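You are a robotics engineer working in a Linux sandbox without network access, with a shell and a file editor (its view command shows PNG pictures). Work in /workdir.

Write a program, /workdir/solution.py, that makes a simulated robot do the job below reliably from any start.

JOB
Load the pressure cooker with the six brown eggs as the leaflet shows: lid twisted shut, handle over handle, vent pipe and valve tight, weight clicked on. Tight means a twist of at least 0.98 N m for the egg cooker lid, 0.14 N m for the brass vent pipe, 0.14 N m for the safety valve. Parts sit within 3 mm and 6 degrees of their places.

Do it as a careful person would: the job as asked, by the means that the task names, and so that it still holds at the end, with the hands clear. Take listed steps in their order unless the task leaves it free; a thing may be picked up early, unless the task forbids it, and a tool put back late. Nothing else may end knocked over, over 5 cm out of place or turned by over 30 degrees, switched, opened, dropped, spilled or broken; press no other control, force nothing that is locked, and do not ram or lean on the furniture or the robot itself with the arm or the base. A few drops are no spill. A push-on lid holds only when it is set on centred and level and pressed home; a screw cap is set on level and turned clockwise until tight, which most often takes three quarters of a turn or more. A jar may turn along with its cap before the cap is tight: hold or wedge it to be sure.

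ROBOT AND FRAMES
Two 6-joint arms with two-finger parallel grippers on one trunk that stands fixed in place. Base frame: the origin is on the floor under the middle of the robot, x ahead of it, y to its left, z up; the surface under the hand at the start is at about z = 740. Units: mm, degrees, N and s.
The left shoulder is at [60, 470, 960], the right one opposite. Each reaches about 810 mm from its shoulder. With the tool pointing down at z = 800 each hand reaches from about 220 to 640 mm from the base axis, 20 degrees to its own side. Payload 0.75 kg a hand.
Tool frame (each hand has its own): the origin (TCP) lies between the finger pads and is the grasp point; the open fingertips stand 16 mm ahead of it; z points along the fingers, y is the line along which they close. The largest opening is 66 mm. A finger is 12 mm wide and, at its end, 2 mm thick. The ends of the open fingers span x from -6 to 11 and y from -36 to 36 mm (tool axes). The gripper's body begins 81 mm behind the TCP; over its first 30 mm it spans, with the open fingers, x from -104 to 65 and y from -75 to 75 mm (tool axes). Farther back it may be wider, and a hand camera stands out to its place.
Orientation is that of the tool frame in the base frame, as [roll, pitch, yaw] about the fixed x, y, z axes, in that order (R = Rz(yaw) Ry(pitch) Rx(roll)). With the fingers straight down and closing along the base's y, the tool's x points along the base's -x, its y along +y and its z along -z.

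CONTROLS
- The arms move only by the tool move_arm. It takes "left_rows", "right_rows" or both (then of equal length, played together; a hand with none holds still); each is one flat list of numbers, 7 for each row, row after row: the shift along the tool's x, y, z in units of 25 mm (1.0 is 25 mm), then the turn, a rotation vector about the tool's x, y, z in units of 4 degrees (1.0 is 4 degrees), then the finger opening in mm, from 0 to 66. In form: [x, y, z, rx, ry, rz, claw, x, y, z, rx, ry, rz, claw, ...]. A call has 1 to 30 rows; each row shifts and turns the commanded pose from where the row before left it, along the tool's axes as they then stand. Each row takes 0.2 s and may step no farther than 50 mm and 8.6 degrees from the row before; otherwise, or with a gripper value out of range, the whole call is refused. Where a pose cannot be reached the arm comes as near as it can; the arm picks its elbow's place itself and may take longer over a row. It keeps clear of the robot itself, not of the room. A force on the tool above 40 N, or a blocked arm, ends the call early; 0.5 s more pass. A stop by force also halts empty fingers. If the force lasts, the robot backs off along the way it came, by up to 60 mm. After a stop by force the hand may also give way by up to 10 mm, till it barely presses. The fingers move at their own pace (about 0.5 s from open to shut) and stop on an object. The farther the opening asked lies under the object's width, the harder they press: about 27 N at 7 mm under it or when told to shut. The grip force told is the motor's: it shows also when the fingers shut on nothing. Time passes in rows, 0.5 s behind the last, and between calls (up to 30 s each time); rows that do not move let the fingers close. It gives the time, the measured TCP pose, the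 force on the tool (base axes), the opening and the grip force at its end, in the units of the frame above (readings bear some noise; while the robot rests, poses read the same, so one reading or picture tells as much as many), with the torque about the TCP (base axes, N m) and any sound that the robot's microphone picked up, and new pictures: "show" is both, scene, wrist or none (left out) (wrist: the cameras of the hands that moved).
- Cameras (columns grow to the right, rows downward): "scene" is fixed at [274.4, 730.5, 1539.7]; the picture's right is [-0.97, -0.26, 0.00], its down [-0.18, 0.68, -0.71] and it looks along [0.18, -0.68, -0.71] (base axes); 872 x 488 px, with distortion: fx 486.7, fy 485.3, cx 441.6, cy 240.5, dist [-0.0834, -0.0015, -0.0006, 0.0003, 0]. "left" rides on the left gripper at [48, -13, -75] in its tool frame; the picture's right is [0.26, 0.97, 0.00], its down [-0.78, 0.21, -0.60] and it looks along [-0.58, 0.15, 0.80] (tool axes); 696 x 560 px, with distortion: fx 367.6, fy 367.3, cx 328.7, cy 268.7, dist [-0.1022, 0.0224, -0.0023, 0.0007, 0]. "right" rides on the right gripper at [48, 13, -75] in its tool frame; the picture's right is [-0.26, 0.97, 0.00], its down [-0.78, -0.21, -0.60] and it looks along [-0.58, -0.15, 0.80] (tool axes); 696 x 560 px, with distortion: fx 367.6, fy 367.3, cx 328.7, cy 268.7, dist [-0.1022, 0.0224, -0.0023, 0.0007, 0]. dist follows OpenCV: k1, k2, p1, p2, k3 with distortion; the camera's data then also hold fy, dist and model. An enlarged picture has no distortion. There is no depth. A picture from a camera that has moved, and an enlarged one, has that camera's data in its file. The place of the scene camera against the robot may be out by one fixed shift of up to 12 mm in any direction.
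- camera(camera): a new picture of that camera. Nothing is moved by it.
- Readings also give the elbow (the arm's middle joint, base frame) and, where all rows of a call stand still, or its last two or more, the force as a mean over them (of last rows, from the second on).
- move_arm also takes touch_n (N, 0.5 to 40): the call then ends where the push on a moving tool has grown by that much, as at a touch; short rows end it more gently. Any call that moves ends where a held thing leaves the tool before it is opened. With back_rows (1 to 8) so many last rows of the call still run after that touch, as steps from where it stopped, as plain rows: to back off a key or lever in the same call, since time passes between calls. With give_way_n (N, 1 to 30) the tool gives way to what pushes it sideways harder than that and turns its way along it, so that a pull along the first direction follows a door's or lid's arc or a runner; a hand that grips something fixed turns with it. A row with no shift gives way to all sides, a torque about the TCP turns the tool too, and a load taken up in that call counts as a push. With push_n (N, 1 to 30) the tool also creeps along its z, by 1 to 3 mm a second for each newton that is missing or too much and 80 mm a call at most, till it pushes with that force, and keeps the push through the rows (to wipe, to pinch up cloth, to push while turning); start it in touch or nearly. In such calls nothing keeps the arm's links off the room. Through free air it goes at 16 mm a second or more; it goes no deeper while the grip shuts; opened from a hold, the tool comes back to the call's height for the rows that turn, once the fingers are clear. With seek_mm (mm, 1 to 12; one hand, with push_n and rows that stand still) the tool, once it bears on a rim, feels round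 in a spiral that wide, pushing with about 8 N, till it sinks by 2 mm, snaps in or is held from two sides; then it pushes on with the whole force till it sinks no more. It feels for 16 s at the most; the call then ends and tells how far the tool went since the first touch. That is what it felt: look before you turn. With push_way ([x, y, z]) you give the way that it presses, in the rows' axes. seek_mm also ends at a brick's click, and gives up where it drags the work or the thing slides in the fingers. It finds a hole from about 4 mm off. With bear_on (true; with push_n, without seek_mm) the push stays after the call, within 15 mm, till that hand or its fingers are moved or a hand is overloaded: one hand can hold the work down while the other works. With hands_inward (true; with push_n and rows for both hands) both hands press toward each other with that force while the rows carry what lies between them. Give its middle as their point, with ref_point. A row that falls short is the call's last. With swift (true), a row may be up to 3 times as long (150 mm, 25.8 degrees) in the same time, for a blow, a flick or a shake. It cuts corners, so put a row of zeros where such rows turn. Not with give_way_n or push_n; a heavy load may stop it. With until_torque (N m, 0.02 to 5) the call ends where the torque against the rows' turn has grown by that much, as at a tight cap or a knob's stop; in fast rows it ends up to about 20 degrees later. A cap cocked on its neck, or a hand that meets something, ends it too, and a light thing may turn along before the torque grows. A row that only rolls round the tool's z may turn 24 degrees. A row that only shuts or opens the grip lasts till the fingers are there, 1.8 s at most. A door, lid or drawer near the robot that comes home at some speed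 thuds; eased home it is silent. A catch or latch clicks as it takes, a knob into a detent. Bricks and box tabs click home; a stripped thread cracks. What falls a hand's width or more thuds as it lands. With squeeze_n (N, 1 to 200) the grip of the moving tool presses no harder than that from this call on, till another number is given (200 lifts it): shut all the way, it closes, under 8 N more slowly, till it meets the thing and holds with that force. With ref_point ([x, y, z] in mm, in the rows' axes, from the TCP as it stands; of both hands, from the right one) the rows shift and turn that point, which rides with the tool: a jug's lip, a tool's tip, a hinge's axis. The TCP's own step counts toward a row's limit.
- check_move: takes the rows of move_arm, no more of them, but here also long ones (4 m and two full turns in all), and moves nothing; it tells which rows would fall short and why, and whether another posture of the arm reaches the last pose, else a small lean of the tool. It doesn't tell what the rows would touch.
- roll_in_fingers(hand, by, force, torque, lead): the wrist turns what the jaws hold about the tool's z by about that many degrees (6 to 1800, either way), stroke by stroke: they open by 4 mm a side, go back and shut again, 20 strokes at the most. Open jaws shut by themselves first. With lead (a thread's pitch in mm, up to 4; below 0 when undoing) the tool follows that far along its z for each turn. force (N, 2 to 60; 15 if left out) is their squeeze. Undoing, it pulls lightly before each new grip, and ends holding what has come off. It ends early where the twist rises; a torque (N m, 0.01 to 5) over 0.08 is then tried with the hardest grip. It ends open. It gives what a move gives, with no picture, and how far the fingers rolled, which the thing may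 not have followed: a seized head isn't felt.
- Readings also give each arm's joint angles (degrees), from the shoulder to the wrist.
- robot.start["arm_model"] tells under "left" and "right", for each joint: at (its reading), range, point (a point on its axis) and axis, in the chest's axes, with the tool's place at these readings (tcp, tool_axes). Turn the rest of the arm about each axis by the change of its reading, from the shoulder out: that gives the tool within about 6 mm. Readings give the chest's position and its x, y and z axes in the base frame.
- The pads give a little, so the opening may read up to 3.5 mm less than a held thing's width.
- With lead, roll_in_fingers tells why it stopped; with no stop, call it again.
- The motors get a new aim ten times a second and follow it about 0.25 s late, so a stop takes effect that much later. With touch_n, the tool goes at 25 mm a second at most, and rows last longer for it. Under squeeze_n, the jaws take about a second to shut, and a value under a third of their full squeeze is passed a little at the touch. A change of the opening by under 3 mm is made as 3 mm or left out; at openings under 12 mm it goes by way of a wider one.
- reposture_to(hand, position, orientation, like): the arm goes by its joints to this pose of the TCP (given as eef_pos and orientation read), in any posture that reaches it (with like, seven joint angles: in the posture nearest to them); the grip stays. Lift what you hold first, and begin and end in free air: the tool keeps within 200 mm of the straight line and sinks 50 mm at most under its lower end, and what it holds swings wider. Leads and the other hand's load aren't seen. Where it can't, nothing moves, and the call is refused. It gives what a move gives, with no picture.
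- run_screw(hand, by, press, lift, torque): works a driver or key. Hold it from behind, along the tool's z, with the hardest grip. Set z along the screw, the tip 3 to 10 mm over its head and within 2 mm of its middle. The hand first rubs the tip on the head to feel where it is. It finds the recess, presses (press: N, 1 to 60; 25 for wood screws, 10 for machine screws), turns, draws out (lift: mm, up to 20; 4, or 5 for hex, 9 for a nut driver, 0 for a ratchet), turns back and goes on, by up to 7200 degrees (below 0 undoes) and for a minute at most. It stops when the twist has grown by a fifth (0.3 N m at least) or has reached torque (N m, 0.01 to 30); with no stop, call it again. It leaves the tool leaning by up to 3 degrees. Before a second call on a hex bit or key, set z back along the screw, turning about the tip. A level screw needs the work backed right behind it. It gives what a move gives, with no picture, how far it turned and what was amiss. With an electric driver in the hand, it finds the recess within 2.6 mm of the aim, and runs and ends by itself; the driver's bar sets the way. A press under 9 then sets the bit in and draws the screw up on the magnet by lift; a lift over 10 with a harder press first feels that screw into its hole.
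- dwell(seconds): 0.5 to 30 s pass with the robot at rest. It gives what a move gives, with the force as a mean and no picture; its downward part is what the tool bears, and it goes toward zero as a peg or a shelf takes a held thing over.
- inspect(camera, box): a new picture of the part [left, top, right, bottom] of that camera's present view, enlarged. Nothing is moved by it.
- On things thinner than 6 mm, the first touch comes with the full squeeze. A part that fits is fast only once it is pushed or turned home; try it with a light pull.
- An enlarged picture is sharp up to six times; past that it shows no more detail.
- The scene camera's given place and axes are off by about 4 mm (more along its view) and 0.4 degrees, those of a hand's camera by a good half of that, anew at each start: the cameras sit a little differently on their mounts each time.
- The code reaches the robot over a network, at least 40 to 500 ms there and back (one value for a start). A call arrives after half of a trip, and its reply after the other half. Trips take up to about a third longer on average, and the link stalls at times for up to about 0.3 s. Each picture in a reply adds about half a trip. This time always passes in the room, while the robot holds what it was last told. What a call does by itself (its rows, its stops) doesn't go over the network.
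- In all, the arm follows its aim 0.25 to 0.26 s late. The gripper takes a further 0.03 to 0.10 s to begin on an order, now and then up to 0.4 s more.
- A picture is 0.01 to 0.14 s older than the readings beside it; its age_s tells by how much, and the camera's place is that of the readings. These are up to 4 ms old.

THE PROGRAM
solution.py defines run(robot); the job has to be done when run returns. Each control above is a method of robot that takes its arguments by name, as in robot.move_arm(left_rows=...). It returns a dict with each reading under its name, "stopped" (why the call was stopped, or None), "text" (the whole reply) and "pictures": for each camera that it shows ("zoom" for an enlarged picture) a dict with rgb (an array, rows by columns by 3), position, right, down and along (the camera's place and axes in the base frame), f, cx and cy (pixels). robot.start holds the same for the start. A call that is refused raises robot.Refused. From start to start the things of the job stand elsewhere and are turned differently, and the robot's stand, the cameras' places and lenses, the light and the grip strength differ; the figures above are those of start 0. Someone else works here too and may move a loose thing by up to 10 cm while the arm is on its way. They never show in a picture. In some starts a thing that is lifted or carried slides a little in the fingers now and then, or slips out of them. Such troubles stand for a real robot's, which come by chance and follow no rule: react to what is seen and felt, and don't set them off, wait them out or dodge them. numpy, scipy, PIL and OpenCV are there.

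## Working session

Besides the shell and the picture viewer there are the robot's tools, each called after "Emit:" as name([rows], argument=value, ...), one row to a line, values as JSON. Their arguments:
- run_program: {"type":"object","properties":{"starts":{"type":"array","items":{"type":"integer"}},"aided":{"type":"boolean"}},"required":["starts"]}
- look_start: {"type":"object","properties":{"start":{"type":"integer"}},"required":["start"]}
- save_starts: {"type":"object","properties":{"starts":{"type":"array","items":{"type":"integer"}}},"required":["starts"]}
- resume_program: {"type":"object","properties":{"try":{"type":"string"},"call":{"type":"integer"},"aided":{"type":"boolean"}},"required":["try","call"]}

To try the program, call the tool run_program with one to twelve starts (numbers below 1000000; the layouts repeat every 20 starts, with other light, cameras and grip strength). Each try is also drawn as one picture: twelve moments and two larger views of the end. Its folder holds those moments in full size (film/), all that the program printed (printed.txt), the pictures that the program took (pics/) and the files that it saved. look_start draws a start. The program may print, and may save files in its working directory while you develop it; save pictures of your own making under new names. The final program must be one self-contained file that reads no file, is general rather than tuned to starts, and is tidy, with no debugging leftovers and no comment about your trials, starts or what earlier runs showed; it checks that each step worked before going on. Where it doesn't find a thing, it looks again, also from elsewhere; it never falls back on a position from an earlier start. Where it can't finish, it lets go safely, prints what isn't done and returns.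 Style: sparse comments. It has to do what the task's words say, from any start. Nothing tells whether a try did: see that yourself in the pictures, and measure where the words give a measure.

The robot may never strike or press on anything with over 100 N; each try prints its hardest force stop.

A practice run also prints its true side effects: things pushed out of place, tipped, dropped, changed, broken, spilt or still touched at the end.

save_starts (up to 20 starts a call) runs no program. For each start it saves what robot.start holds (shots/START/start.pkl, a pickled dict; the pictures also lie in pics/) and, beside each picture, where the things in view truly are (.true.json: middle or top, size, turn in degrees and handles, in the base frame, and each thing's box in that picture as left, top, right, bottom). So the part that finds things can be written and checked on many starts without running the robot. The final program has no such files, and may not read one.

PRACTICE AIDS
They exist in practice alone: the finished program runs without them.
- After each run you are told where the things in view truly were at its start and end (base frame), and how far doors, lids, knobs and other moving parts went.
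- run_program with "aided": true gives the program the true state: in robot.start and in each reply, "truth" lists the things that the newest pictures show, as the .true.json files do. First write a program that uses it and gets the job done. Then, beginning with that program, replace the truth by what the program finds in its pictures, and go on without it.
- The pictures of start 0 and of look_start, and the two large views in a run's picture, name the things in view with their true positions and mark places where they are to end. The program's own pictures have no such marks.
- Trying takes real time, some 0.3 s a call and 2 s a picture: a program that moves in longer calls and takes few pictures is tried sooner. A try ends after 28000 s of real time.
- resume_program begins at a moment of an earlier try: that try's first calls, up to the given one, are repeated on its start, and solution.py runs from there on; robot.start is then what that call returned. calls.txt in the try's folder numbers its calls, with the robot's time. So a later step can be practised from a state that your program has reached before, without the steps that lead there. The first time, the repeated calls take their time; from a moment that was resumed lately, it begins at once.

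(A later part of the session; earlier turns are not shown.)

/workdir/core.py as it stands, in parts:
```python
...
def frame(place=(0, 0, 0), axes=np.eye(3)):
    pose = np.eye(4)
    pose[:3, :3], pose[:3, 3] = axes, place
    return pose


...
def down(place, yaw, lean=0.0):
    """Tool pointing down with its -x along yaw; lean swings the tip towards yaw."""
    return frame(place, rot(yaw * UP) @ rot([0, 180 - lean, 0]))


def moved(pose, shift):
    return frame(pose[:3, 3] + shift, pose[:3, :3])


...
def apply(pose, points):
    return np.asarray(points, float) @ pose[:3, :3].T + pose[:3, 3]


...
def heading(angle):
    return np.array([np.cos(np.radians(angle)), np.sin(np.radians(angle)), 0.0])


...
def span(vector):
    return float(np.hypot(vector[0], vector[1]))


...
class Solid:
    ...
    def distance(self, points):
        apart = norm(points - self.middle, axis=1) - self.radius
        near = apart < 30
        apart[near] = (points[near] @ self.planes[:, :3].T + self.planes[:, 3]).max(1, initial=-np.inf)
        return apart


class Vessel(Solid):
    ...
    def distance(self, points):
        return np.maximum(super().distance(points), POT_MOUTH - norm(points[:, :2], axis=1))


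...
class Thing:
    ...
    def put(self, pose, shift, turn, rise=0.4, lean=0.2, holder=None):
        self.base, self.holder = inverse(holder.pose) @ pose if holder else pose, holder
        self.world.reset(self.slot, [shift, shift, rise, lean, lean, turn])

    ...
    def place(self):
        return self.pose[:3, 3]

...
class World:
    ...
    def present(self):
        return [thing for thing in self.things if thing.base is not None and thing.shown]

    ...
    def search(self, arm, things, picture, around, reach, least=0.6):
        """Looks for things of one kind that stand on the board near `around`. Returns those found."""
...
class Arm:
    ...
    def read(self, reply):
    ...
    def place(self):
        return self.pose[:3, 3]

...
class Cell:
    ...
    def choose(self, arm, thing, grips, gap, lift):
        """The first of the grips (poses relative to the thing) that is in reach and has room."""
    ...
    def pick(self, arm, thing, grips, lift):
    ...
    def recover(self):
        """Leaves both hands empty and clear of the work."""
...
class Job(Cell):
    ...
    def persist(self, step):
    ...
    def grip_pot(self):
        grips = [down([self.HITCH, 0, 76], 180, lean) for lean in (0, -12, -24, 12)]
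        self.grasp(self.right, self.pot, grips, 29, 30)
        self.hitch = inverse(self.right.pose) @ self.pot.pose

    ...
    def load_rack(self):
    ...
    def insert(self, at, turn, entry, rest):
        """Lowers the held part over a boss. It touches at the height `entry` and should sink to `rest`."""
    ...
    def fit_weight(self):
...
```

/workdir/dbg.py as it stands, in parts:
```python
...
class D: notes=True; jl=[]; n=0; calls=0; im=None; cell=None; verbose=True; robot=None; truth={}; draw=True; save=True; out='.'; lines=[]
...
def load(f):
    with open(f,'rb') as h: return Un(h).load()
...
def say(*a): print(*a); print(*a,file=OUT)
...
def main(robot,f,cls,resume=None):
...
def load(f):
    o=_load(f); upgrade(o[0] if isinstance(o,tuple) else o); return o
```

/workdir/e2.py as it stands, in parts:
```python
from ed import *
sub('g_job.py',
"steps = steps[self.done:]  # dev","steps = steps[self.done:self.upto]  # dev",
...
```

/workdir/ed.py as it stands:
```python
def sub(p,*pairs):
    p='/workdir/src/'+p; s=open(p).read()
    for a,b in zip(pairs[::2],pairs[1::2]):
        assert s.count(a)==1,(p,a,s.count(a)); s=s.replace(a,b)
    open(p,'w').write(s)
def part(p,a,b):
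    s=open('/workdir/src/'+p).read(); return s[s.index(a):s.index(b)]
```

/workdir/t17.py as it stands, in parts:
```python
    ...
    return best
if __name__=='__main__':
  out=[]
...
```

```bash
cd /workdir; awk '/\[88[0-9]\]/{f=1} f' runs/042_start38/log.txt | cut -c1-200 | head -42
```

```text
   [881] l fingers 43.1 {} gap 43.2 force 0.1 at [373.  236.2 777.4]
   [882] l n8 at [373.3 235.7 838.2] lag [-0.4  0.5 -0.8  0.2  0.4  0.1] F [ 0.3 -0.2 -4. ] M [-0.14, -0.09, -0.03] gap 43.2
   [883] l n9 at [373.8 235.9 980.1] lag [-0.5 -0.2 -0.  -0.1  0.1  0. ] F [ 0.4 -0.6 -3.6] M [-0.1, -0.04, -0.06] gap 66.0
   [884] l n19 at [ 258.8  401.3 1063. ] lag [ 1.1 -1.5 -3.   0.6  0.1 -0.8] F [ 4.5 -3.4  2.1] M [-0.02, -0.09, 0.11] gap 66.0
   [885] l n7 at [ 334.7  264.1 1007.6] lag [-1.3  1.2  2.5 -0.6  0.2  0.3] F [-4.   3.4 -1.4] M [0.03, 0.12, 0.11] gap 66.0
  look 145 [886] left at [ 334.7  264.1 1007.6]
   [887] inspect {'camera': 'left', 'box': [149, 14, 462, 265]} | None | 2.09 times; it has an f, cx and cy of its own
     lid 0.88/0/86 [441.   68.8 841.8] 259.8; safety valve 0.78/1/70 [451.2 125.9 879.6] 28.0; stand 0.79/0/90 [371.5 368.2 763.5]; stand 0.85/4/90 [371.4 302.7 764.6]; vent pipe 0.85/0/68 [441.1  68.
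  look 146 [887] zoom {'camera': 'left', 'box': [149, 14, 462, 265]}
     S:weight 0.84/0/83 [373.6 233.9 750.4] axis [-0.01, 0.0, 1.0] merits [0.85, 0.73, 0.72, 0.64, 0.64]
   NOTE found: weight est [373.6 233.9 750.4] yaw 357.9 tilt 0.4 [-0.4  0.2] | true [381. 236. 752.] yaw 0 tilt 0 z [752.0, 788.0] 
   [889] l n7 at [ 256.7  400.3 1061.8] lag [ 3.2 -0.2 -1.8  0.3 -0.   0. ] F [ 4.5 -1.8  1.5] M [0.01, -0.09, -0.09] gap 66.0
   [890] l n18 at [374.3 233.7 948.6] lag [-1.2  1.8  3.2 -0.4  0.2  0.3] F [-5.   4.3 -0.9] M [0.01, 0.1, -0.06] gap 66.0
   [891] l n3 at [371.8 236.4 859.7] lag [ 1.4 -1.   0.3 -0.1 -0.2  0.3] F [ 0.1 -0.5  2.6] M [0.1, 0.06, 0.05] gap 66.0
  look 147 [892] left at [371.8 236.4 859.7]
   [893] inspect {'camera': 'left', 'box': [0, 0, 661, 532]} | None | 0.93 times; it has an f, cx and cy of its own
     NO weight 0.01/2/73 [374.3 233.8 748.9]; stand 0.85/1/90 [371.5 368.2 763.5]; stand 0.78/5/90 [371.4 302.7 764.6]
  look 148 [893] zoom {'camera': 'left', 'box': [0, 0, 661, 532]}
   [894] inspect {'camera': 'left', 'box': [33, 0, 695, 532]} | None | 0.93 times; it has an f, cx and cy of its own
     S:NO weight 0.01/0/82 [405.6 225.6 761.9] t79.7 axis [-0.15, 0.97, 0.18] merits [0.02, 0.01, 0.01, 0.01, 0.01]
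  look 149 [894] zoom {'camera': 'left', 'box': [33, 0, 695, 532]}
   [895] inspect {'camera': 'left', 'box': [0, 0, 527, 424]} | None | 1.19 times; it has an f, cx and cy of its own
     S:NO weight 0.53/0/72 [274.7 141.7 763.8] t60.9 axis [0.87, -0.01, -0.49] merits [0.45, 0.36, 0.35, 0.33, 0.31]
  look 150 [895] zoom {'camera': 'left', 'box': [0, 0, 527, 424]}
     S:weight 0.64/0/64 [374.3 292.1 775.9] t28.5 axis [-0.13, 0.46, -0.88] merits [0.65, 0.57, 0.53, 0.53, 0.49]
Again: the hand does not get to the weight
   [897] r fingers 66 {} gap 66.0 force 0.2 at [ 259.  -401.4 1072.4]
   [899] l fingers 66 {} gap 66.0 force 0.0 at [371.1 236.4 857.9]
   [900] l n8 at [371.8 236.  916.7] lag [-0.6  0.4  1.3 -0.2 -0.2  0.1] F [ 0.5 -0.5 -3.4] M [-0.1, -0.04, 0.02] gap 66.0
   [901] l n4 at [372.2 235.6 979.8] lag [-0.4  0.5  0.3  0.  -0.   0.1] F [ 0.3  0.1 -4. ] M [-0.11, -0.01, 0.04] gap 66.0
   [902] l n18 at [ 257.7  402.  1062.7] lag [ 2.3 -1.9 -2.4  0.5  0.6 -0.6] F [ 3.5 -2.8  2.2] M [0.03, -0.13, 0.1] gap 66.0
Stopped: the fallen weight cannot be taken. Not done: clicking the weight on
   [904] r fingers 66 {} gap 66.0 force 0.0 at [ 259.1 -401.8 1073.2]
   [906] l fingers 66 {} gap 66.0 force 0.1 at [ 257.3  402.1 1062.3]
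calls 906 looks 150 cpu 98 wall 2193
```

```bash
cd /workdir; cat > solution.py <<'E'
import sys; sys.path.insert(0,'/workdir')
from dbg import *
def test(c):
    try: c.persist(c.fit_weight)
    finally: c.recover()
def run(robot): main(robot,test,Job,'/workdir/runs/042_start38/look147.pkl')
E
sed -n '888,893p' runs/042_start38/calls.txt | cut -c1-100
```

```text
888 1262.8 s camera
889 1265.1 s move_arm
890 1269.6 s move_arm
891 1271.0 s move_arm
892 1271.2 s camera
893 1272.2 s inspect
```

Emit:
resume_program(try="042_start38", call=892, aided=true)

```text
start 38: the program ran to its end; ended at 1373 s after 71 calls; force stops 0; side effects: none; picture: runs/048_start38/film.png
truly, at the start (base frame, mm): egg rack middle [570.0, -275.0, 797.0], turned -90.0 degrees; brown egg middle [433.0, -270.0, 785.0], turned -90.0 degrees; brown egg middle [433.0, -335.0, 785.0], turned -90.0 degrees; brown egg middle [433.0, -400.0, 785.0], turned -90.0 degrees; brown egg middle [371.0, -270.0, 785.0], turned -90.0 degrees; brown egg middle [371.0, -335.0, 785.0], turned -90.0 degrees; brown egg middle [371.0, -400.0, 785.0], turned -90.0 degrees; egg cooker lid middle [502.0, 237.0, 779.0], turned -55.0 degrees; brass vent pipe middle [380.0, 370.0, 777.0], turned -90.0 degrees; safety valve middle [380.0, 305.0, 768.0], turned -90.0 degrees; whistle weight middle [380.0, 240.0, 770.0], turned -90.0 degrees; egg cooker pot middle [508.0, -51.0, 802.0], turned -50.0 degrees; cooker parts board middle [500.0, -20.0, 754.0], turned -90.0 degrees
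truly, at the end (base frame, mm): egg cooker lid middle [440.0, 13.0, 869.0], turned -10.0 degrees; brass vent pipe middle [450.0, 70.0, 893.0], turned -17.0 degrees; safety valve middle [460.0, 127.0, 884.0], turned -2.0 degrees; whistle weight middle [450.0, 70.0, 910.0], turned -6.0 degrees
calls 71 looks 160 cpu 12 wall 145
```

```bash
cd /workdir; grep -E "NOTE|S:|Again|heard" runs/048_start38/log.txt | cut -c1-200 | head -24
```

```text
     S:NO weight 0.48/0/80 [300.5 170.8 762.9] t60.2 axis [-0.87, -0.01, 0.5] merits [0.45, 0.39, 0.34, 0.34, 0.32]
     S:NO weight 0.49/0/72 [322.1 228.3 754.6] t60.5 axis [-0.87, -0.0, 0.49] merits [0.51, 0.4, 0.35, 0.32, 0.32]
     S:NO weight 0.39/0/83 [296.  310.1 754.3] t43.9 axis [-0.52, 0.46, 0.72] merits [0.39, 0.39, 0.38, 0.37, 0.36]
     S:weight 0.88/0/88 [436.6 190.3 751.3] axis [-0.0, -0.0, 1.0] merits [0.89, 0.7, 0.67, 0.63, 0.61]
   NOTE gripped: weight est [436.1 190.4 752.6] yaw 1.0 tilt 0.3 [-0.3  0.2] | true [445. 192. 752.] yaw 0 tilt 0 z [752.0, 788.0] 
   NOTE lifted: weight est [434.7 243.2 807.6] yaw 1.1 tilt 1.0 [0.1 1. ] | true [442. 246. 807.] yaw 0 tilt 1 z [807.0, 844.0] 
   NOTE over: weight est [441.1  68.3 936. ] yaw 84.4 tilt 0.2 [0.1 0.1] | true [450.  70. 935.] yaw 0 tilt 2 z [935.0, 972.0] 
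   NOTE over: lid est [440.9  69.2 841.8] yaw 260.0 tilt 0.0 [-0. -0.] | true [450.2  70.6 842. ] yaw 260 tilt 0 z [842.0, 896.0] 
   NOTE in [ 1.2 -0.4 13.4]: weight est [442.1  68.7 892.9] yaw 84.5 tilt 0.8 [-0.7  0.2] | true [450.  70. 893.] yaw 0 tilt 1 z [893.0, 930.0] 
   NOTE to press: weight est [441.1  68.8 893.2] yaw 84.7 tilt 0.2 [-0.2  0.1] | true [450.  70. 893.] yaw 0 tilt 0 z [893.0, 929.0] 
   [62] move_arm {'push_n': 27} | None | heard: snap
   NOTE pressed: weight est [441.1  68.8 893.2] yaw 84.7 tilt 0.2 [-0.2  0.1] | true [450.  70. 892.] yaw 0 tilt 1 z [892.0, 928.0] 
   NOTE end [ 0.3 -0.4 13.3]: weight est [441.   68.8 892.7] yaw 84.7 tilt 0.2 [-0.2  0.1] | true [450.  70. 892.] yaw 0 tilt 0 z [892.0, 928.0] 
```

```bash
cd /workdir; cat > t32.py <<'E'
"""feasibility maps for displaced things"""
from dbg import *
import copy
class Done(Exception): pass
def free(c,t):
    pts=apply(t.pose,np.vstack([s.points[::3] for s in t.solids]))
    if not(340<t.place[0]<660): return False
    pts=np.vstack([pts,pts*[1,1,0]+[0,0,770]]) if False else pts
    return all(o.distance(pts).min()>3 and t.distance(apply(o.pose,np.vstack([s.points[::3] for s in o.solids]))).min()>3 for o in c.world.present() if o is not t and o.holder is not t and not(o.holder and o.holder.holder is t))
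def fmap(f,name,act,R=100,step=20):
    print(name,'rows: +x up, cols: +y left')
    c=load(f)[0]; D.cell=c; t=getattr(c,name); p0=t.pose
    def reach(s,arm,thing,grips,gap,lift):
        g=s.choose(arm,thing,grips,gap,lift); raise Done([k for k,h in enumerate(grips) if h is g][0])
    Job.reach=reach
    for dx in range(R,-R-1,-step):
        row=''
        for dy in range(R,-R-1,-step):
            if np.hypot(dx,dy)>R+1: row+='  '; continue
            t.put(moved(p0,[dx,dy,0]),1,1)
            if not free(c,t): row+=' #'; continue
            try: act(c); row+=' ?'
            except Done: row+=' .'
            except Trouble as e: row+=' X'
        print(row)
if __name__=='__main__':
    Job.fetch_pot=lambda s:None; Job.park=lambda *a:None
    R='runs/043_start53/'
    fmap(R+'look012.pkl','rack',lambda c:c.load_rack())
    fmap(R+'ck_01.pkl','pot',lambda c:c.grip_pot())
    fmap(R+'ck_09.pkl','pot',lambda c:c.grip_pot())
    def lid(c):
        c.pick(c.left,c.lid,[down([65, 0, 40.5], 0, lean) @ frame([-3, 0, -12]) for lean in (15, 25)],150)
    fmap(R+'ck_09.pkl','lid',lid)
    def w(c): c.weight.holder=None; c.fit_weight()
    fmap('runs/042_start37/ck_12.pkl','weight',w)
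E
grep -n "NOTE slid" -A3 runs/043_start53/log.txt | cut -c1-120 | head -8; time python3 t32.py
```

```text
50:   NOTE slid: pot est [ 441.6 -112.4  752. ] yaw 224.7 tilt 0.1 [-0.1  0. ] | true [ 444.3 -114.7  752. ] yaw 225 til
51-   [40] r n9 at [ 570.7 -271.7  919.5] lag [-0.4  0.8  3.1 -0.2 -0.4  0. ] F [-10.6  -4.6  -1.6] M [0.09, 0.02, 0.05]
52-  look 12 [41] right at [ 570.7 -271.7  919.5]
53-     pot 0.82/3/66 [ 441.9 -112.   751.9] 224.8; rack 0.96/1/210 [ 567.7 -271.3  751.9] 30.2
rack rows: +x up, cols: +y left
           #          
     . . . . . . .    
   . . . . . . . . .  
   # . . . . . . . .  
   # # . . . . . . .  
 # # # # . . . . . . .
   # # # # . . . . .  
   # # # # # # # # #  
   # # # # # # # # #  
     # # # # # # #    
           #          
pot rows: +x up, cols: +y left
           .          
     . . . . . . .    
   . . . . . . . . #  
   . . . . . . . . #  
   . . . . . . . . #  
 # . . . . . . . . # #
   . . . . . . . . #  
   . . . . . . . . .  
   . . . . . . . . .  
     . . . . . . .    
           .          
pot rows: +x up, cols: +y left
           .          
     . . . . . . .    
   . . . . . . . . .  
   . . . . . . . . .  
   . . . . . . . . .  
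 . . . . . . . . . . .
   . . . . . . . . .  
   . . . . . . . . .  
   . . . . . . . . .  
     . . . . . . .    
           .          
lid rows: +x up, cols: +y left
           X          
     X X X X X X X    
   . . . . X X X X X  
   . . . . . . . X X  
   # . . . . . . . X  
 # # # . . . . . . . .
   # # # . . . . . .  
   # # # . . . . . .  
   # # # # # # # # #  
     # # # # # # #    
           #          
weight rows: +x up, cols: +y left
           .          
     . . . . . . #    
   . . . . . . . # #  
   . . . . . . . # #  
   # # . . . . . # #  
 # # # # . . . . . # #
   # # . . . . . . #  
   # # # # # # # # #  
   # # # # # # # # #  
     # # # # # # #    
           #          
real	0m9.008s
user	0m14.911s
sys	0m0.112s
```

```bash
cd /workdir; python3 - <<'E'
from ed import *
sub('g_job.py',"for lean in (15, 25)]\n        self.pick(arm, lid","for lean in (15, 25, 4)]\n        self.pick(arm, lid")
E
python3 build.py; cat > faketest.py <<'E'
import sys; sys.path.insert(0,'/workdir')
from dbg import *
seen={}; rng=np.random.default_rng()
def fake(c,kind,thing,when):
    k=(kind,thing.name); seen[k]=seen.get(k,0)+1
    if seen[k] in when.get(thing.name,()):
        root=thing
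        while root.holder: root=root.holder
        for _ in range(50):
            s=rng.uniform(60,95)*heading(rng.uniform(0,360)); p=root.place+s
            if 380<p[0]<600 and all(span(o.place-p)>.8*(o.radius+root.radius) for o in c.world.present() if not o.holder and o is not root): break
        root.base=moved(root.base,s); say(f'[{D.calls}] FAKE {kind} {thing.name} by {s}')
_reach,_bring=Job.reach,Job.bring
def reach(c,arm,thing,*a): fake(c,'reach',thing,{'pot':(1,2,3),'rack':(1,),'lid':(1,),'weight':(1,),'vent pipe':(1,)}); return _reach(c,arm,thing,*a)
def bring(c,arm,pose,target,speed): fake(c,'bring',target,{'pot':(1,7),'lid':(1,5)}); return _bring(c,arm,pose,target,speed)
Job.reach,Job.bring=reach,bring
def run(robot): main(robot,Job.work,Job)
E
cp faketest.py solution.py
```

```text
(no output)
```

Emit:
run_program(starts=[57,58,59], aided=true)

```text
start 57: the program ran to its end; ended at 744 s after 513 calls; force stops 0; side effects: none; picture: runs/049_start57/film.png
truly, at the start (base frame, mm): egg rack middle [570.0, -275.0, 797.0], turned -90.0 degrees; brown egg middle [433.0, -270.0, 785.0], turned -90.0 degrees; brown egg middle [433.0, -335.0, 785.0], turned -90.0 degrees; brown egg middle [433.0, -400.0, 785.0], turned -90.0 degrees; brown egg middle [371.0, -270.0, 785.0], turned -90.0 degrees; brown egg middle [371.0, -335.0, 785.0], turned -90.0 degrees; brown egg middle [371.0, -400.0, 785.0], turned -90.0 degrees; egg cooker lid middle [502.0, 236.0, 779.0], turned -55.0 degrees; brass vent pipe middle [380.0, 370.0, 777.0], turned -90.0 degrees; safety valve middle [380.0, 305.0, 768.0], turned -90.0 degrees; whistle weight middle [380.0, 240.0, 770.0], turned -90.0 degrees; egg cooker pot middle [508.0, -51.0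, 802.0], turned -50.0 degrees; cooker parts board middle [500.0, -20.0, 754.0], turned -90.0 degrees
truly, at the end (base frame, mm): egg cooker lid middle [450.0, 17.0, 870.0], turned 14.0 degrees; brass vent pipe middle [380.0, 370.0, 777.0], turned -90.0 degrees; safety valve middle [380.0, 305.0, 768.0], turned -90.0 degrees
[19] FAKE reach pot by [-80.5 -45.2   0. ]
[42] FAKE reach rack by [-13.5 -67.8   0. ]
[118] FAKE bring pot by [ 66.6 -52.    0. ]
[256] FAKE bring pot by [ 72.6 -47.3   0. ]
[389] FAKE reach pot by [43.4 69.9  0. ]
[409] FAKE reach lid by [-43.5  78.1   0. ]
[467] FAKE reach pot by [-25.3 -66.5   0. ]
[506] Stopped: the pot cannot be found. Not done: twisting the lid shut, screwing the vent pipe in, screwing the safety valve in, clicking the weight on
calls 513 looks 106 cpu 115 wall 1072

start 58: the program ran to its end; ended at 714 s after 508 calls; force stops 0; side effects: none; picture: runs/049_start58/film.png
truly, at the start (base frame, mm): egg rack middle [570.0, -275.0, 797.0], turned -90.0 degrees; brown egg middle [433.0, -270.0, 785.0], turned -90.0 degrees; brown egg middle [433.0, -335.0, 785.0], turned -90.0 degrees; brown egg middle [433.0, -400.0, 785.0], turned -90.0 degrees; brown egg middle [371.0, -270.0, 785.0], turned -90.0 degrees; brown egg middle [371.0, -335.0, 785.0], turned -90.0 degrees; brown egg middle [371.0, -400.0, 785.0], turned -90.0 degrees; egg cooker lid middle [502.0, 236.0, 779.0], turned -55.0 degrees; brass vent pipe middle [380.0, 370.0, 777.0], turned -90.0 degrees; safety valve middle [380.0, 305.0, 768.0], turned -90.0 degrees; whistle weight middle [380.0, 240.0, 770.0], turned -90.0 degrees; egg cooker pot middle [508.0, -51.0, 802.0], turned -50.0 degrees; cooker parts board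 middle [500.0, -20.0, 754.0], turned -90.0 degrees
truly, at the end (base frame, mm): egg cooker lid middle [458.0, 20.0, 870.0], turned 15.0 degrees
[19] FAKE reach pot by [-66.1   1.2   0. ]
[42] FAKE reach rack by [12.8 72.   0. ]
[115] FAKE bring pot by [77.3 44.6  0. ]
[254] FAKE bring pot by [-53.9  34.6   0. ]
[389] FAKE reach pot by [-56.6  37.2   0. ]
[403] FAKE reach lid by [-51.4  65.7   0. ]
[462] FAKE reach pot by [ 28.3 -76.1   0. ]
[501] Stopped: the pot cannot be found. Not done: twisting the lid shut, screwing the vent pipe in, screwing the safety valve in, clicking the weight on
calls 508 looks 103 cpu 106 wall 1040

start 59: the program ran to its end; ended at 1038 s after 663 calls; force stops 0; side effects: none; picture: runs/049_start59/film.png
truly, at the start (base frame, mm): egg rack middle [570.0, -275.0, 797.0], turned -90.0 degrees; brown egg middle [433.0, -270.0, 785.0], turned -90.0 degrees; brown egg middle [433.0, -335.0, 785.0], turned -90.0 degrees; brown egg middle [433.0, -400.0, 785.0], turned -90.0 degrees; brown egg middle [371.0, -270.0, 785.0], turned -90.0 degrees; brown egg middle [371.0, -335.0, 785.0], turned -90.0 degrees; brown egg middle [371.0, -400.0, 785.0], turned -90.0 degrees; egg cooker lid middle [502.0, 236.0, 779.0], turned -55.0 degrees; brass vent pipe middle [380.0, 370.0, 777.0], turned -90.0 degrees; safety valve middle [380.0, 305.0, 768.0], turned -90.0 degrees; whistle weight middle [380.0, 240.0, 770.0], turned -90.0 degrees; egg cooker pot middle [508.0, -51.0, 802.0], turned -50.0 degrees; cooker parts board middle [500.0, -20.0, 754.0], turned -90.0 degrees
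truly, at the end (base frame, mm): egg rack middle [446.0, -109.0, 801.0], turned -105.0 degrees; brown egg middle [431.0, -165.0, 791.0], turned 41.0 degrees; brown egg middle [502.0, -95.0, 791.0], turned -47.0 degrees; brown egg middle [405.0, -68.0, 791.0], turned -81.0 degrees; brown egg middle [487.0, -151.0, 791.0], turned 125.0 degrees; brown egg middle [461.0, -54.0, 791.0], turned -92.0 degrees; brown egg middle [390.0, -124.0, 791.0], turned -58.0 degrees; egg cooker lid middle [502.0, 236.0, 779.0], turned -55.0 degrees; brass vent pipe middle [380.0, 370.0, 777.0], turned -90.0 degrees; safety valve middle [380.0, 305.0, 768.0], turned -90.0 degrees; whistle weight middle [380.0, 240.0, 770.0], turned -90.0 degrees; egg cooker pot middle [410.0, -145.0, 802.0], turned -45.0 degrees
[20] FAKE reach pot by [ 8.9 68.6  0. ]
[43] FAKE reach rack by [-29.9 -57.5   0. ]
[118] FAKE bring pot by [ 47.1 -65.5   0. ]
[251] FAKE bring pot by [ 1.3 85.7  0. ]
[414] Again: the egg does not go into its hole
[443] twins [0.94, -0.15, 0.45, -0.54] [[0.03, 0.0, 1.0], [-0.03, -0.0, -1.0], [-0.6, -0.16, 0.78], [0.6, 0.16, -0.78]]
[505] Again: the load has been set right and needs another look
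[526] Not right: an egg leans, or the rack is off the middle
step 9 done at t=808/808 attempt 2
[526] FAKE reach pot by [-41.9 -63.1   0. ]
[540] FAKE reach lid by [ 37.4 -70.9   0. ]
[540] Again: there is no way to take the lid
[547] FAKE reach pot by [31.3 63.9  0. ]
[561] Again: there is no way to take the lid
[580] Again: there is no way to take the lid
[599] Again: there is no way to take the lid
[618] Again: there is no way to take the lid
[637] Again: there is no way to take the lid
[656] Again: there is no way to take the lid
[656] Stopped: too many attempts. Not done: the lid onto the pot, twisting the lid shut, screwing the vent pipe in, screwing the safety valve in, clicking the weight on
calls 663 looks 108 cpu 93 wall 1334
```

```bash
cd /workdir; for s in 57 58 59; do echo == $s; grep -E "NOTE checked" runs/049_start$s/log.txt | sed -E 's/ yaw [0-9.]+//g; s/ z \[.*//; s/egg est \[[^]]*\]//; s/true \[[^]]*\]//' | cut -c17-100 | paste - - ; done; awk '/NOTE checked: pot/{f=1} f' runs/049_start59/log.txt | grep -E "NOTE (gr|li|ov|se|le|ho)|Again|supp [3-9]" | cut -c1-175 | head -24
```

```text
== 57
True [-0.1  0.1  0.2]:  tilt 1.4 [-0.5  1.3] |  tilt 0	True [-0.1 -0.1  0.3]:  tilt 1.4 [-0.2 -1.3] |  tilt 1
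True [-0.3 -0.1  0.1]:  tilt 0.4 [-0.3 -0.2] |  tilt 1	True [-0.2  0.1 -0.1]:  tilt 2.7 [2.6 0.8] |  tilt 0
True [-0.2  0.  -0. ]:  tilt 2.0 [-1.9  0.6] |  tilt 1	True [-0.1  0.1  0.3]:  tilt 1.1 [-0.3 -1. ] |  tilt 1
[-0.1 -0.   4. ] 0.3: rack est [ 439.8 -111.5  756.1] tilt 0.1 [-0.1  0. ] |  tilt 0	 pot est [ 439.7 -111.6  752.1] tilt 0.0 [0. 0.] |  tilt 0
== 58
True [-0.1 -0.1  0.1]:  tilt 1.2 [0.2 1.2] |  tilt 1	True [ 0.  -0.2 -0.4]:  tilt 1.8 [-1.7  0.4] |  tilt 1
True [-0.1  0.   0. ]:  tilt 1.3 [-1.1  0.6] |  tilt 1	True [-0.3 -0.9 -0.4]:  tilt 2.9 [-0.5 -2.8] |  tilt 3
True [ 0.2 -0.  -0.1]:  tilt 0.7 [-0.6 -0.4] |  tilt 1	True [-0.2 -0.   0.1]:  tilt 2.8 [-0.7 -2.7] |  tilt 2
[-0.4  0.9  4.1] -0.0: rack est [ 440.3 -109.9  756.1] tilt 0.1 [ 0.1 -0.1] |  tilt 	 pot est [ 439.3 -109.6  752. ] tilt 0.1 [ 0.1 -0.1] |  tilt 0
== 59
True [0.1 0.1 0.4]:  tilt 1.3 [0.6 1.2] |  tilt 0	True [ 0.2  0.1 -0.4]:  tilt 1.2 [-1.2 -0.2] |  tilt 1
True [0.1 0.  0.4]:  tilt 0.8 [0.8 0.1] |  tilt 1	True [-0.1 -0.  -0.2]:  tilt 0.5 [-0.5 -0.2] |  tilt 1
True [-0.3 -0.2  0. ]:  tilt 5.2 [-4.3 -2.9] |  tilt 5	True [-0.   0.2  0.4]:  tilt 1.2 [-1.2  0.1] |  tilt 1
[-2.1  0.   4.2] -0.2: rack est [ 443.2 -108.2  756.1] tilt 0.1 [ 0.1 -0.1] |  tilt 	 pot est [ 441.7 -109.7  751.9] tilt 0.2 [ 0.1 -0.1] |  tilt 0
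True [ 0.2 -0.   0.4]:  tilt 1.7 [1.1 1.3] |  tilt 0	True [ 0.1  0.  -0.4]:  tilt 0.8 [-0.7 -0.5] |  tilt 1
True [-0.  -0.2  0.5]:  tilt 0.5 [ 0.4 -0.2] |  tilt 1	True [ 0.  -0.1 -0.1]:  tilt 0.1 [-0.1 -0. ] |  tilt 1
True [ -88.4 -280.9   -6.2]:  tilt 2.1 [-1.1  1.8] |  tilt 1	True [-0.   0.   0.6]:  tilt 0.5 [-0.5  0.1] |  tilt 1
[-2.2  0.1  4. ] -0.2: rack est [ 443.5 -108.2  755.9] tilt 0.2 [ 0.1 -0.1] |  tilt 	 pot est [ 441.8 -109.6  751.9] tilt 0.2 [ 0.2 -0.1] |  tilt 0
True [0.3 0.  0.5]:  tilt 1.1 [0.9 0.6] |  tilt 0	True [ 0.1  0.2 -0.2]:  tilt 1.1 [-1.  -0.3] |  tilt 1
True [-0.  -0.2  0.7]:  tilt 1.3 [ 1.2 -0.4] |  tilt 1	True [ 0.  0. -0.]:  tilt 1.0 [ 0.3 -0.9] |  tilt 1
True [0.  0.  0.1]:  tilt 1.3 [-0.6 -1.1] |  tilt 1	True [-0.   0.   0.6]:  tilt 0.7 [-0.7  0.1] |  tilt 1
[-2.3  0.1  4.1] -0.4: rack est [ 444.  -107.7  755.9] tilt 0.2 [ 0.1 -0.1] |  tilt 	 pot est [ 442.3 -109.3  751.9] tilt 0.2 [ 0.2 -0.1] |  tilt 0
   NOTE gripped: egg est [458.3 -52.4 791.1] yaw 1.8 tilt 4.8 [-4.  -2.7] | true [460. -54. 791.] yaw 0 tilt 5 z [761.0, 821.0] 
   NOTE lifted: egg est [458.3 -53.6 832.5] yaw 1.9 tilt 6.0 [-4.8 -3.5] | true [461. -55. 834.] yaw 0 tilt 6 z [803.0, 864.0] 
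   NOTE over room 0.2 [ 0.5 -0.2  9.4]: egg est [459.6 -51.9 846. ] yaw 2.8 tilt 1.4 [-0.6 -1.2] | true [462. -53. 846.] yaw 0 tilt 0 z [818.0, 875.0] 
   [412] r n3 at [460.6 -53.1 815.3] lag [-1.3 -0.1 -4.8 -0.2  0.3 -0.2] F [-0.3  0.5  8. ] M [0.16, -0.53, -0.17] gap 41.8 supp 7.3
   NOTE set down [ 1.3  0.2 14.8]: egg est [460.1 -52.  805.9] yaw 3.1 tilt 0.3 [-0.3 -0.2] | true [462. -54. 806.] yaw 0 tilt 1 z [778.0, 835.0] 
Again: the egg does not go into its hole
   NOTE over home: egg est [ 371.6 -333.2  814.4] yaw 359.8 tilt 0.3 [0.3 0. ] | true [ 372. -334.  815.] yaw 0 tilt 1 z [786.0, 844.0] 
   [430] r n1 at [ 370.7 -334.8  792.8] lag [ 0.7  0.3 -1.4 -0.  -0.2 -0. ] F [-8.  -3.1  8.8] M [0.06, -0.05, 0.01] gap 41.9 supp 6.7
   NOTE home [-0.7 -0.3 -1.9]: egg est [ 370.3 -333.6  783.3] yaw 359.8 tilt 0.2 [0.2 0. ] | true [ 371. -335.  785.] yaw 0 tilt 1 z [757.0, 814.0] 
   NOTE gripped: egg est [ 370.7 -333.1  785. ] yaw 358.9 tilt 2.3 [-1.3  1.9] | true [ 371. -335.  785.] yaw 0 tilt 2 z [756.0, 814.0] 
   NOTE lifted: egg est [ 370.7 -334.3  828.8] yaw 358.1 tilt 0.9 [0.6 0.6] | true [ 372. -335.  830.] yaw 0 tilt 1 z [802.0, 859.0] 
   NOTE over room 1.6 [-0.9 -0.1 11.1]: egg est [458.9 -51.9 846.3] yaw 358.1 tilt 0.8 [ 0.8 -0. ] | true [461. -54. 846.] yaw 0 tilt 2 z [818.0, 875.0] 
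   NOTE set down [ 0.1  0.5 -0. ]: egg est [459.2 -51.8 791.1] yaw 358.0 tilt 0.6 [0.6 0.1] | true [461. -54. 792.] yaw 0 tilt 1 z [763.0, 820.0] 
   NOTE left True [-0.1 -0.2 -0.7]: egg est [459.4 -52.2 790.4] yaw 357.8 tilt 0.3 [0.1 0.3] | true [462. -54. 791.] yaw 0 tilt 1 z [763.0, 819.0] 
Again: the load has been set right and needs another look
Again: there is no way to take the lid
Again: there is no way to take the lid
Again: there is no way to take the lid
Again: there is no way to take the lid
Again: there is no way to take the lid
Again: there is no way to take the lid
Again: there is no way to take the lid
```

```bash
cd /workdir; for s in 57 58 59; do grep -E "NOTE (set down|left).*(rack|pot) est" runs/049_start$s/log.txt | cut -c1-150; done; awk '/NOTE gripped: rack/{f=1} f{print} /NOTE left: pot/{exit}' runs/049_start59/log.txt | tail -24 | head -14 | cut -c1-150; grep "NOTE over room" runs/049_start5?/log.txt | cut -c14-17,36-70 | paste - - -
```

```text
   NOTE set down: rack est [ 440.4 -110.8  755.8] yaw 317.2 tilt 0.0 [-0. -0.] | true [ 447. -114.  756.] yaw 257 tilt 0 z [756.0, 847.0] 
   NOTE left [ 0.3 -0.2  3.8] -0.0: rack est [ 439.9 -110.9  755.7] yaw 317.2 tilt 0.0 [-0. -0.] | true [ 446. -114.  756.] yaw 257 tilt 0 z [756.0, 8
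   NOTE left: pot est [ 440.3 -110.9  751.9] yaw 227.3 tilt 0.2 [-0.2 -0.1] | true [ 447.1 -113.5  752. ] yaw 227 tilt 0 z [752.0, 852.0] 
   NOTE set down: rack est [ 439.3 -108.1  755.9] yaw 17.0 tilt 0.2 [-0.  -0.2] | true [ 447. -106.  756.] yaw 257 tilt 0 z [756.0, 846.0] 
   NOTE left [-0.1  0.3  4. ] 0.1: rack est [ 439.3 -108.4  755.9] yaw 17.0 tilt 0.0 [-0. -0.] | true [ 447. -106.  756.] yaw 257 tilt 0 z [756.0, 846
   NOTE left: pot est [ 439.  -108.3  751.8] yaw 226.9 tilt 0.2 [-0.1 -0.1] | true [ 446.1 -106.5  752. ] yaw 227 tilt 0 z [752.0, 852.0] 
   NOTE set down: rack est [ 442.3 -110.4  756.1] yaw 15.0 tilt 0.1 [-0.1  0. ] | true [ 444. -112.  756.] yaw 255 tilt 0 z [756.0, 847.0] 
   NOTE left [0.1 0.6 3.8] 0.2: rack est [ 442.1 -110.7  755.6] yaw 15.1 tilt 0.0 [-0. -0.] | true [ 444. -112.  756.] yaw 255 tilt 0 z [756.0, 846.0]
   NOTE left: pot est [ 441.7 -110.2  751.8] yaw 224.9 tilt 0.1 [-0.1 -0. ] | true [ 443.3 -111.7  752. ] yaw 225 tilt 0 z [752.0, 852.0] 
   [80] r n3 at [ 444.6 -111.5  888.7] lag [-0.1  1.5  0.9  0.4  0.1 -0.1] F [2.3 2.3 1.5] M [-0.05, 0.04, 0.13] gap 21.1 supp -0.3
   [81] r n2 at [ 444.2 -109.9  882.3] lag [ 0.3 -0.1 -0.4  0.1 -0.2  0.2] F [1.3 0.5 2.1] M [-0.1, 0.04, 0.09] gap 21.1 supp 0.3
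   [82] r n3 at [ 444.8 -109.1  875.3] lag [-0.3 -0.9 -1.1 -0.1 -0.1  0.2] F [2.2 1.4 2.2] M [-0.07, 0.09, -0.07] gap 21.1 supp 0.2
   [83] r n3 at [ 444.  -110.   866.4] lag [ 0.5  0.   0.1 -0.  -0.1  0.1] F [0.9 1.1 2.3] M [-0.1, 0.07, -0.1] gap 21.1 supp 0.1
   [84] r n2 at [ 444.6 -110.1  856.8] lag [-0.1  0.1  1.9  0.   0.1 -0. ] F [2.2 2.3 0.8] M [-0.02, 0.09, -0.04] gap 21.1 supp -1.4
   [85] r n2 at [ 444.6 -110.5  851.4] lag [-0.1  0.5 -0.4 -0.1  0.4 -0.2] F [2.2 0.5 2.6] M [-0.08, 0.06, -0.11] gap 21.1 supp 0.3
   [86] r n1 at [ 443.9 -110.2  849.1] lag [ 0.6  0.2 -0.4 -0.1  0.  -0.1] F [-9.6 -8.5 -1.1] M [-0.02, -0.05, 0.0] gap 21.1 supp -3.4
   [87] r n1 at [ 444.3 -109.8  846.7] lag [ 0.2 -0.2 -0.6 -0.1  0.  -0.1] F [-8.  -8.3 -0.6] M [-0.14, 0.07, -0.02] gap 21.1 supp -2.9
   [88] r n1 at [ 444.5 -109.4  843.5] lag [ 0.  -0.6 -0.1 -0.  -0.1  0. ] F [-4.4 -4.3  0.1] M [0.06, -0.05, 0.1] gap 21.1 supp -2.2
   [89] r n1 at [ 444.5 -109.1  842. ] lag [ 0.  -0.8 -1.3 -0.2  0.1  0. ] F [-1.   1.3  6.1] M [0.15, -0.09, -0.03] gap 21.1 supp 3.8
  look 22 [90] right at [ 444.5 -109.1  842. ]
     rack 0.92/1/207 [ 2.5  0.4 86.2] 50.4; pot 0.67/0/42 [ 441.8 -110.2  751.8] 225.0
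   [91] r n1 at [ 444.4 -109.4  842.1] lag [ 0.1 -0.7  0.6 -0.  -0.1 -0. ] F [ 9.3  8.9 -0.3] M [0.05, 0.0, 0.1] gap 21.1
   [92] r n1 at [ 444.9 -110.2  842.3] lag [-0.3  0.1  0.4  0.1  0.1 -0. ] F [ 8.2  8.1 -4.1] M [0.11, -0.04, 0.06] gap 21.1
t57/er room 2.6 [-0.2 -0.1 12.1]: egg e	t57/er room 4.7 [ 2.5 -0.2 10.7]: egg e	t57/er room 3.5 [ 1.3 -0.1  9.9]: egg e
t57/er room 1.4 [ 2.2 -0.2 10.5]: egg e	t57/er room 2.7 [ 0.2 -0.2 10.6]: egg e	t57/er room 2.3 [-0.2 -0.1 10.1]: egg e
t58/er room 2.0 [-0.4 -0.1 10.6]: egg e	t58/er room 3.0 [ 1.3 -0.2 11.5]: egg e	t58/er room 3.7 [ 0.6 -0.2 11. ]: egg e
t58/er room 2.2 [-0.7 -0.2 11.4]: egg e	t58/er room 2.6 [ 0.3 -0.2 11.4]: egg e	t58/er room 2.6 [ 0.4 -0.1 11.1]: egg e
t59/er room 3.0 [ 1.1 -0.1 10.4]: egg e	t59/er room 5.2 [ 0.4 -0.1 16.7]: egg e	t59/er room 3.3 [ 0.9 -0.1 10. ]: egg e
t59/er room 4.8 [-0.1 -0.1 16.8]: egg e	t59/er room 2.1 [ 1.4 -0.1 10.5]: egg e	t59/er room 4.3 [-0.5 -0.1 13.9]: egg e
t59/er room 0.2 [ 0.5 -0.2  9.4]: egg e	t59/er room 1.6 [-0.9 -0.1 11.1]: egg e	
```

```bash
cd /workdir; awk '/NOTE over room/{k++} k==5{print} /NOTE left/&&k==5{exit}' runs/049_start59/log.txt | tail -13 | cut -c1-175; grep -E "^     pot.*rack" runs/049_start59/log.txt | sed -E 's/; egg.*//; s/[0-9.]+\/[0-9]+\/[0-9]+ //g' | awk 'NR>12 && NR<42' | python3 -c "
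import sys,re,numpy as np
print(' '.join('(%.1f,%.1f)'%tuple(np.array(m[1].split(),float)[:2]-np.array(m[0].split(),float)[:2]) for l in sys.stdin for m in [re.findall(r'\[([^]]*)\]',l)] if len(m)>=2))"
```

```text
   [319] r n2 at [458.1 -55.2 811.8] lag [-0.5  0.2 -0.3 -0.1 -0.1  0.2] F [2.8 1.8 2.7] M [-0.1, 0.04, -0.02] gap 41.8 supp -0.1
   [320] r n2 at [458.1 -55.2 808.2] lag [-0.4  0.2 -0.7 -0.2  0.1  0.1] F [0.9 0.1 2.9] M [-0.01, 0.04, -0.08] gap 41.8
   [321] r n1 at [459.  -54.9 804.8] lag [-1.3 -0.1  0.8 -0.2  0.3 -0. ] F [-4.3 -5.   1.5] M [-0.03, 0.09, -0.05] gap 41.8 supp -1.4
   [322] r n1 at [458.1 -55.4 803.2] lag [-0.4  0.4 -0.2  0.1  0.1 -0. ] F [-3.3 -4.   1.1] M [-0.06, 0.09, -0.05] gap 41.8 supp -1.8
   [323] r n1 at [458.2 -54.4 802.5] lag [-0.5 -0.6 -2.  -0.2  0.3 -0. ] F [ 2.2 -0.1  4.1] M [-0.05, 0.07, -0.08] gap 41.8 supp 1.2
   [324] r n1 at [458.1 -54.5 802.3] lag [-0.4 -0.5 -1.8 -0.2  0.3 -0. ] F [-1.8 -1.   4. ] M [0.01, 0.0, -0.1] gap 41.8 supp 1.1
   NOTE set down [0.5 0.5 0.9]: egg est [458.8 -51.5 792.2] yaw 2.0 tilt 1.7 [-0.5 -1.6] | true [461. -54. 793.] yaw 0 tilt 1 z [765.0, 821.0] 
   [326] r fingers 48 {} gap 47.9 force 0.0 at [457.8 -54.2 802. ]
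   [327] r n2 at [458.2 -53.5 808.3] lag [-0.4 -0.7  1.7 -0.1  0.   0. ] F [ 1.   1.4 -4.3] M [0.07, -0.05, 0.04] gap 47.9
   [328] r n12 at [458.1 -53.6 896. ] lag [ 0.1  0.1  2.4  0.1 -0.2  0. ] F [ 0.5  0.  -4.3] M [0.07, -0.05, 0.07] gap 47.9
  look 61 [329] right at [458.1 -53.6 896. ]
     pot 0.91/0/271 [ 441.8 -108.8  752. ] 225.0; rack 0.95/1/140 [ 443.  -107.7  756.1] 14.8; egg 0.94/2/91; egg 0.89/0/70; egg 0.87/0/39; egg 0.90/1/52; egg 0.84/1/62
   NOTE left True [-0.3 -0.2  0. ]: egg est [457.8 -52.2 791.2] yaw 2.3 tilt 1.5 [-1.4 -0.7] | true [460. -55. 791.] yaw 0 tilt 4 z [761.0, 821.0] 
(1.5,1.3) (1.5,1.4) (1.6,1.5) (1.6,1.5) (1.6,1.5) (1.6,1.5) (1.7,1.5) (1.7,1.5) (1.7,1.6) (1.7,1.6)
```

```bash
cd /workdir; cat > t33.py <<'E'
import sys,re,glob,numpy as np
for f in [f for a in sys.argv[1:] for f in sorted(glob.glob(f'runs/{a}/log.txt'))]:
    L=open(f).read().split('\n'); out=[]
    for i,l in enumerate(L):
        if 'NOTE set down' in l and 'egg' in l:
            off=re.findall(r'\[([^]]*)\]',l); o=np.array(off[0].split(),float); tz=float(off[3].split()[2]) if len(off)>3 else 0
        if 'NOTE left' in l and ('egg est' in l or 'rack est' in l):
            m=re.search(r'pot [^[]*\[([^]]*)\].*?rack [^[]*\[([^]]*)\]',L[i-1])
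            if not m: continue
            d=np.array(m[2].split(),float)-np.array(m[1].split(),float)
            tl=re.search(r'true.*tilt (\d+)',l)
            out.append(('e[%.1f %.1f %.1f|%d]t%s '%(*o,tz-791,tl[1] if tl else '?') if 'egg' in l else '')+'(%.1f,%.1f)'%tuple(d[:2]))
    print(f[5:16],'  '.join(out))
E
python3 t33.py '049*' '043*'
```

```text
049_start57 (-0.4,-0.1)  e[0.7 0.5 -0.5|0]t0 (-0.2,-0.1)  e[0.3 0.4 0.4|1]t1 (-0.1,-0.2)  e[0.2 0.2 -0.1|0]t1 (-0.1,-0.1)  e[-0.0 0.5 -0.6|0]t0 (0.0,-0.1)  e[-0.3 0.4 -0.0|0]t1 (-0.2,0.0)  e[-0.1 0.1 -0.4|0]t1 (0.0,0.0)
049_start58 (0.2,-0.1)  e[-0.2 -0.4 -0.6|1]t1 (0.4,-0.6)  e[-0.1 0.4 -0.4|1]t1 (0.5,-0.6)  e[1.3 0.8 0.0|1]t2 (0.6,-0.5)  e[-0.7 0.3 -0.2|1]t4 (0.8,-0.5)  e[0.0 -0.1 -0.8|1]t1 (0.8,-0.2)  e[0.1 0.4 -0.1|1]t2 (0.9,-0.3)
049_start59 (0.3,-0.5)  e[-0.1 0.4 -0.2|0]t0 (0.4,-0.6)  e[0.3 0.8 -1.5|0]t0 (0.9,-0.2)  e[0.0 0.7 -0.2|0]t1 (1.0,0.2)  e[-0.1 0.2 -0.7|0]t1 (1.0,1.2)  e[0.5 0.5 0.9|2]t4 (1.2,1.1)  e[-0.0 -0.1 -0.5|0]t1 (1.5,1.3)  e[0.1 0.5 -0.0|1]t1 (1.7,1.5)
043_start49 (0.8,2.6)  (-1.0,1.6)  e[0.2 -0.2 -0.5|0]t0 (-1.0,1.3)  e[-0.2 0.1 -1.8|0]t1 (-1.0,1.3)  e[-0.0 -0.2 -0.5|0]t1 (-0.8,1.2)  e[-0.2 0.1 -0.9|0]t0 (-0.9,1.3)  e[0.4 -0.5 0.6|2]t5 (-0.7,1.0)  e[0.5 0.2 0.2|1]t1 (-0.6,0.8)
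043_start50 (0.3,0.3)  e[-0.4 -0.6 -1.1|0]t1 (0.0,0.0)  e[-0.4 0.6 0.1|2]t2 (-0.1,-0.3)  e[0.1 -0.3 -0.3|0]t0 (-0.2,-0.4)  e[0.7 1.3 0.9|2]t1 (-0.2,-0.2)  e[0.2 0.6 0.8|2]t5 (-0.3,-0.2)  e[0.3 -0.6 -0.5|0]t0 (-0.1,0.0)  e[-0.3 -0.1 -0.2|0]t1 (-0.3,-0.1)
043_start51 (0.2,0.5)  e[-1.0 -0.1 -1.0|0]t0 (0.0,0.4)  e[0.1 -0.5 -0.7|2]t2 (0.3,0.4)  e[-0.5 -0.4 -1.0|0]t0 (0.4,0.4)  e[-0.6 0.8 -0.6|1]t2 (0.3,0.5)  e[-0.5 -0.2 -0.2|0]t1 (0.1,0.3)  e[0.4 0.0 -0.3|0]t0 (-0.1,0.0)
043_start52 (-1.1,2.4)  (-2.9,0.5)  e[0.9 -0.2 -0.3|0]t1 (-2.9,0.4)  e[0.5 0.8 -0.7|0]t2 (-2.3,0.8)  e[0.3 -0.3 1.5|0]t0 (-1.7,0.8)  e[-0.0 1.0 -0.3|0]t1 (-1.7,1.3)  e[0.1 -0.2 -0.2|0]t1 (-1.3,0.9)  e[1.9 0.0 1.9|2]t3 (-1.1,0.9)
043_start53 (0.6,1.1)  e[0.6 0.5 0.1|1]t0 (0.5,1.2)  e[0.7 0.5 -0.5|0]t1 (0.7,1.2)  e[0.6 0.8 -0.3|1]t1 (0.9,1.3)  e[-0.4 0.4 -1.3|0]t0 (0.8,1.4)  e[1.6 0.9 1.0|2]t2 (0.7,1.2)  e[1.3 -0.4 0.2|1]t3 (0.7,0.9)
043_start54 (0.1,0.1)  e[0.3 -0.2 -1.7|0]t0 (0.9,0.0)  e[-0.7 0.8 -2.4|0]t1 (0.7,0.0)  e[1.0 0.2 0.4|1]t0 (0.7,0.0)  e[-0.5 -0.7 -1.2|1]t2 (0.5,0.4)  e[-0.3 1.0 0.5|2]t3 (0.4,0.3)  e[-0.2 -0.1 -0.7|0]t1 (0.4,0.5)
```

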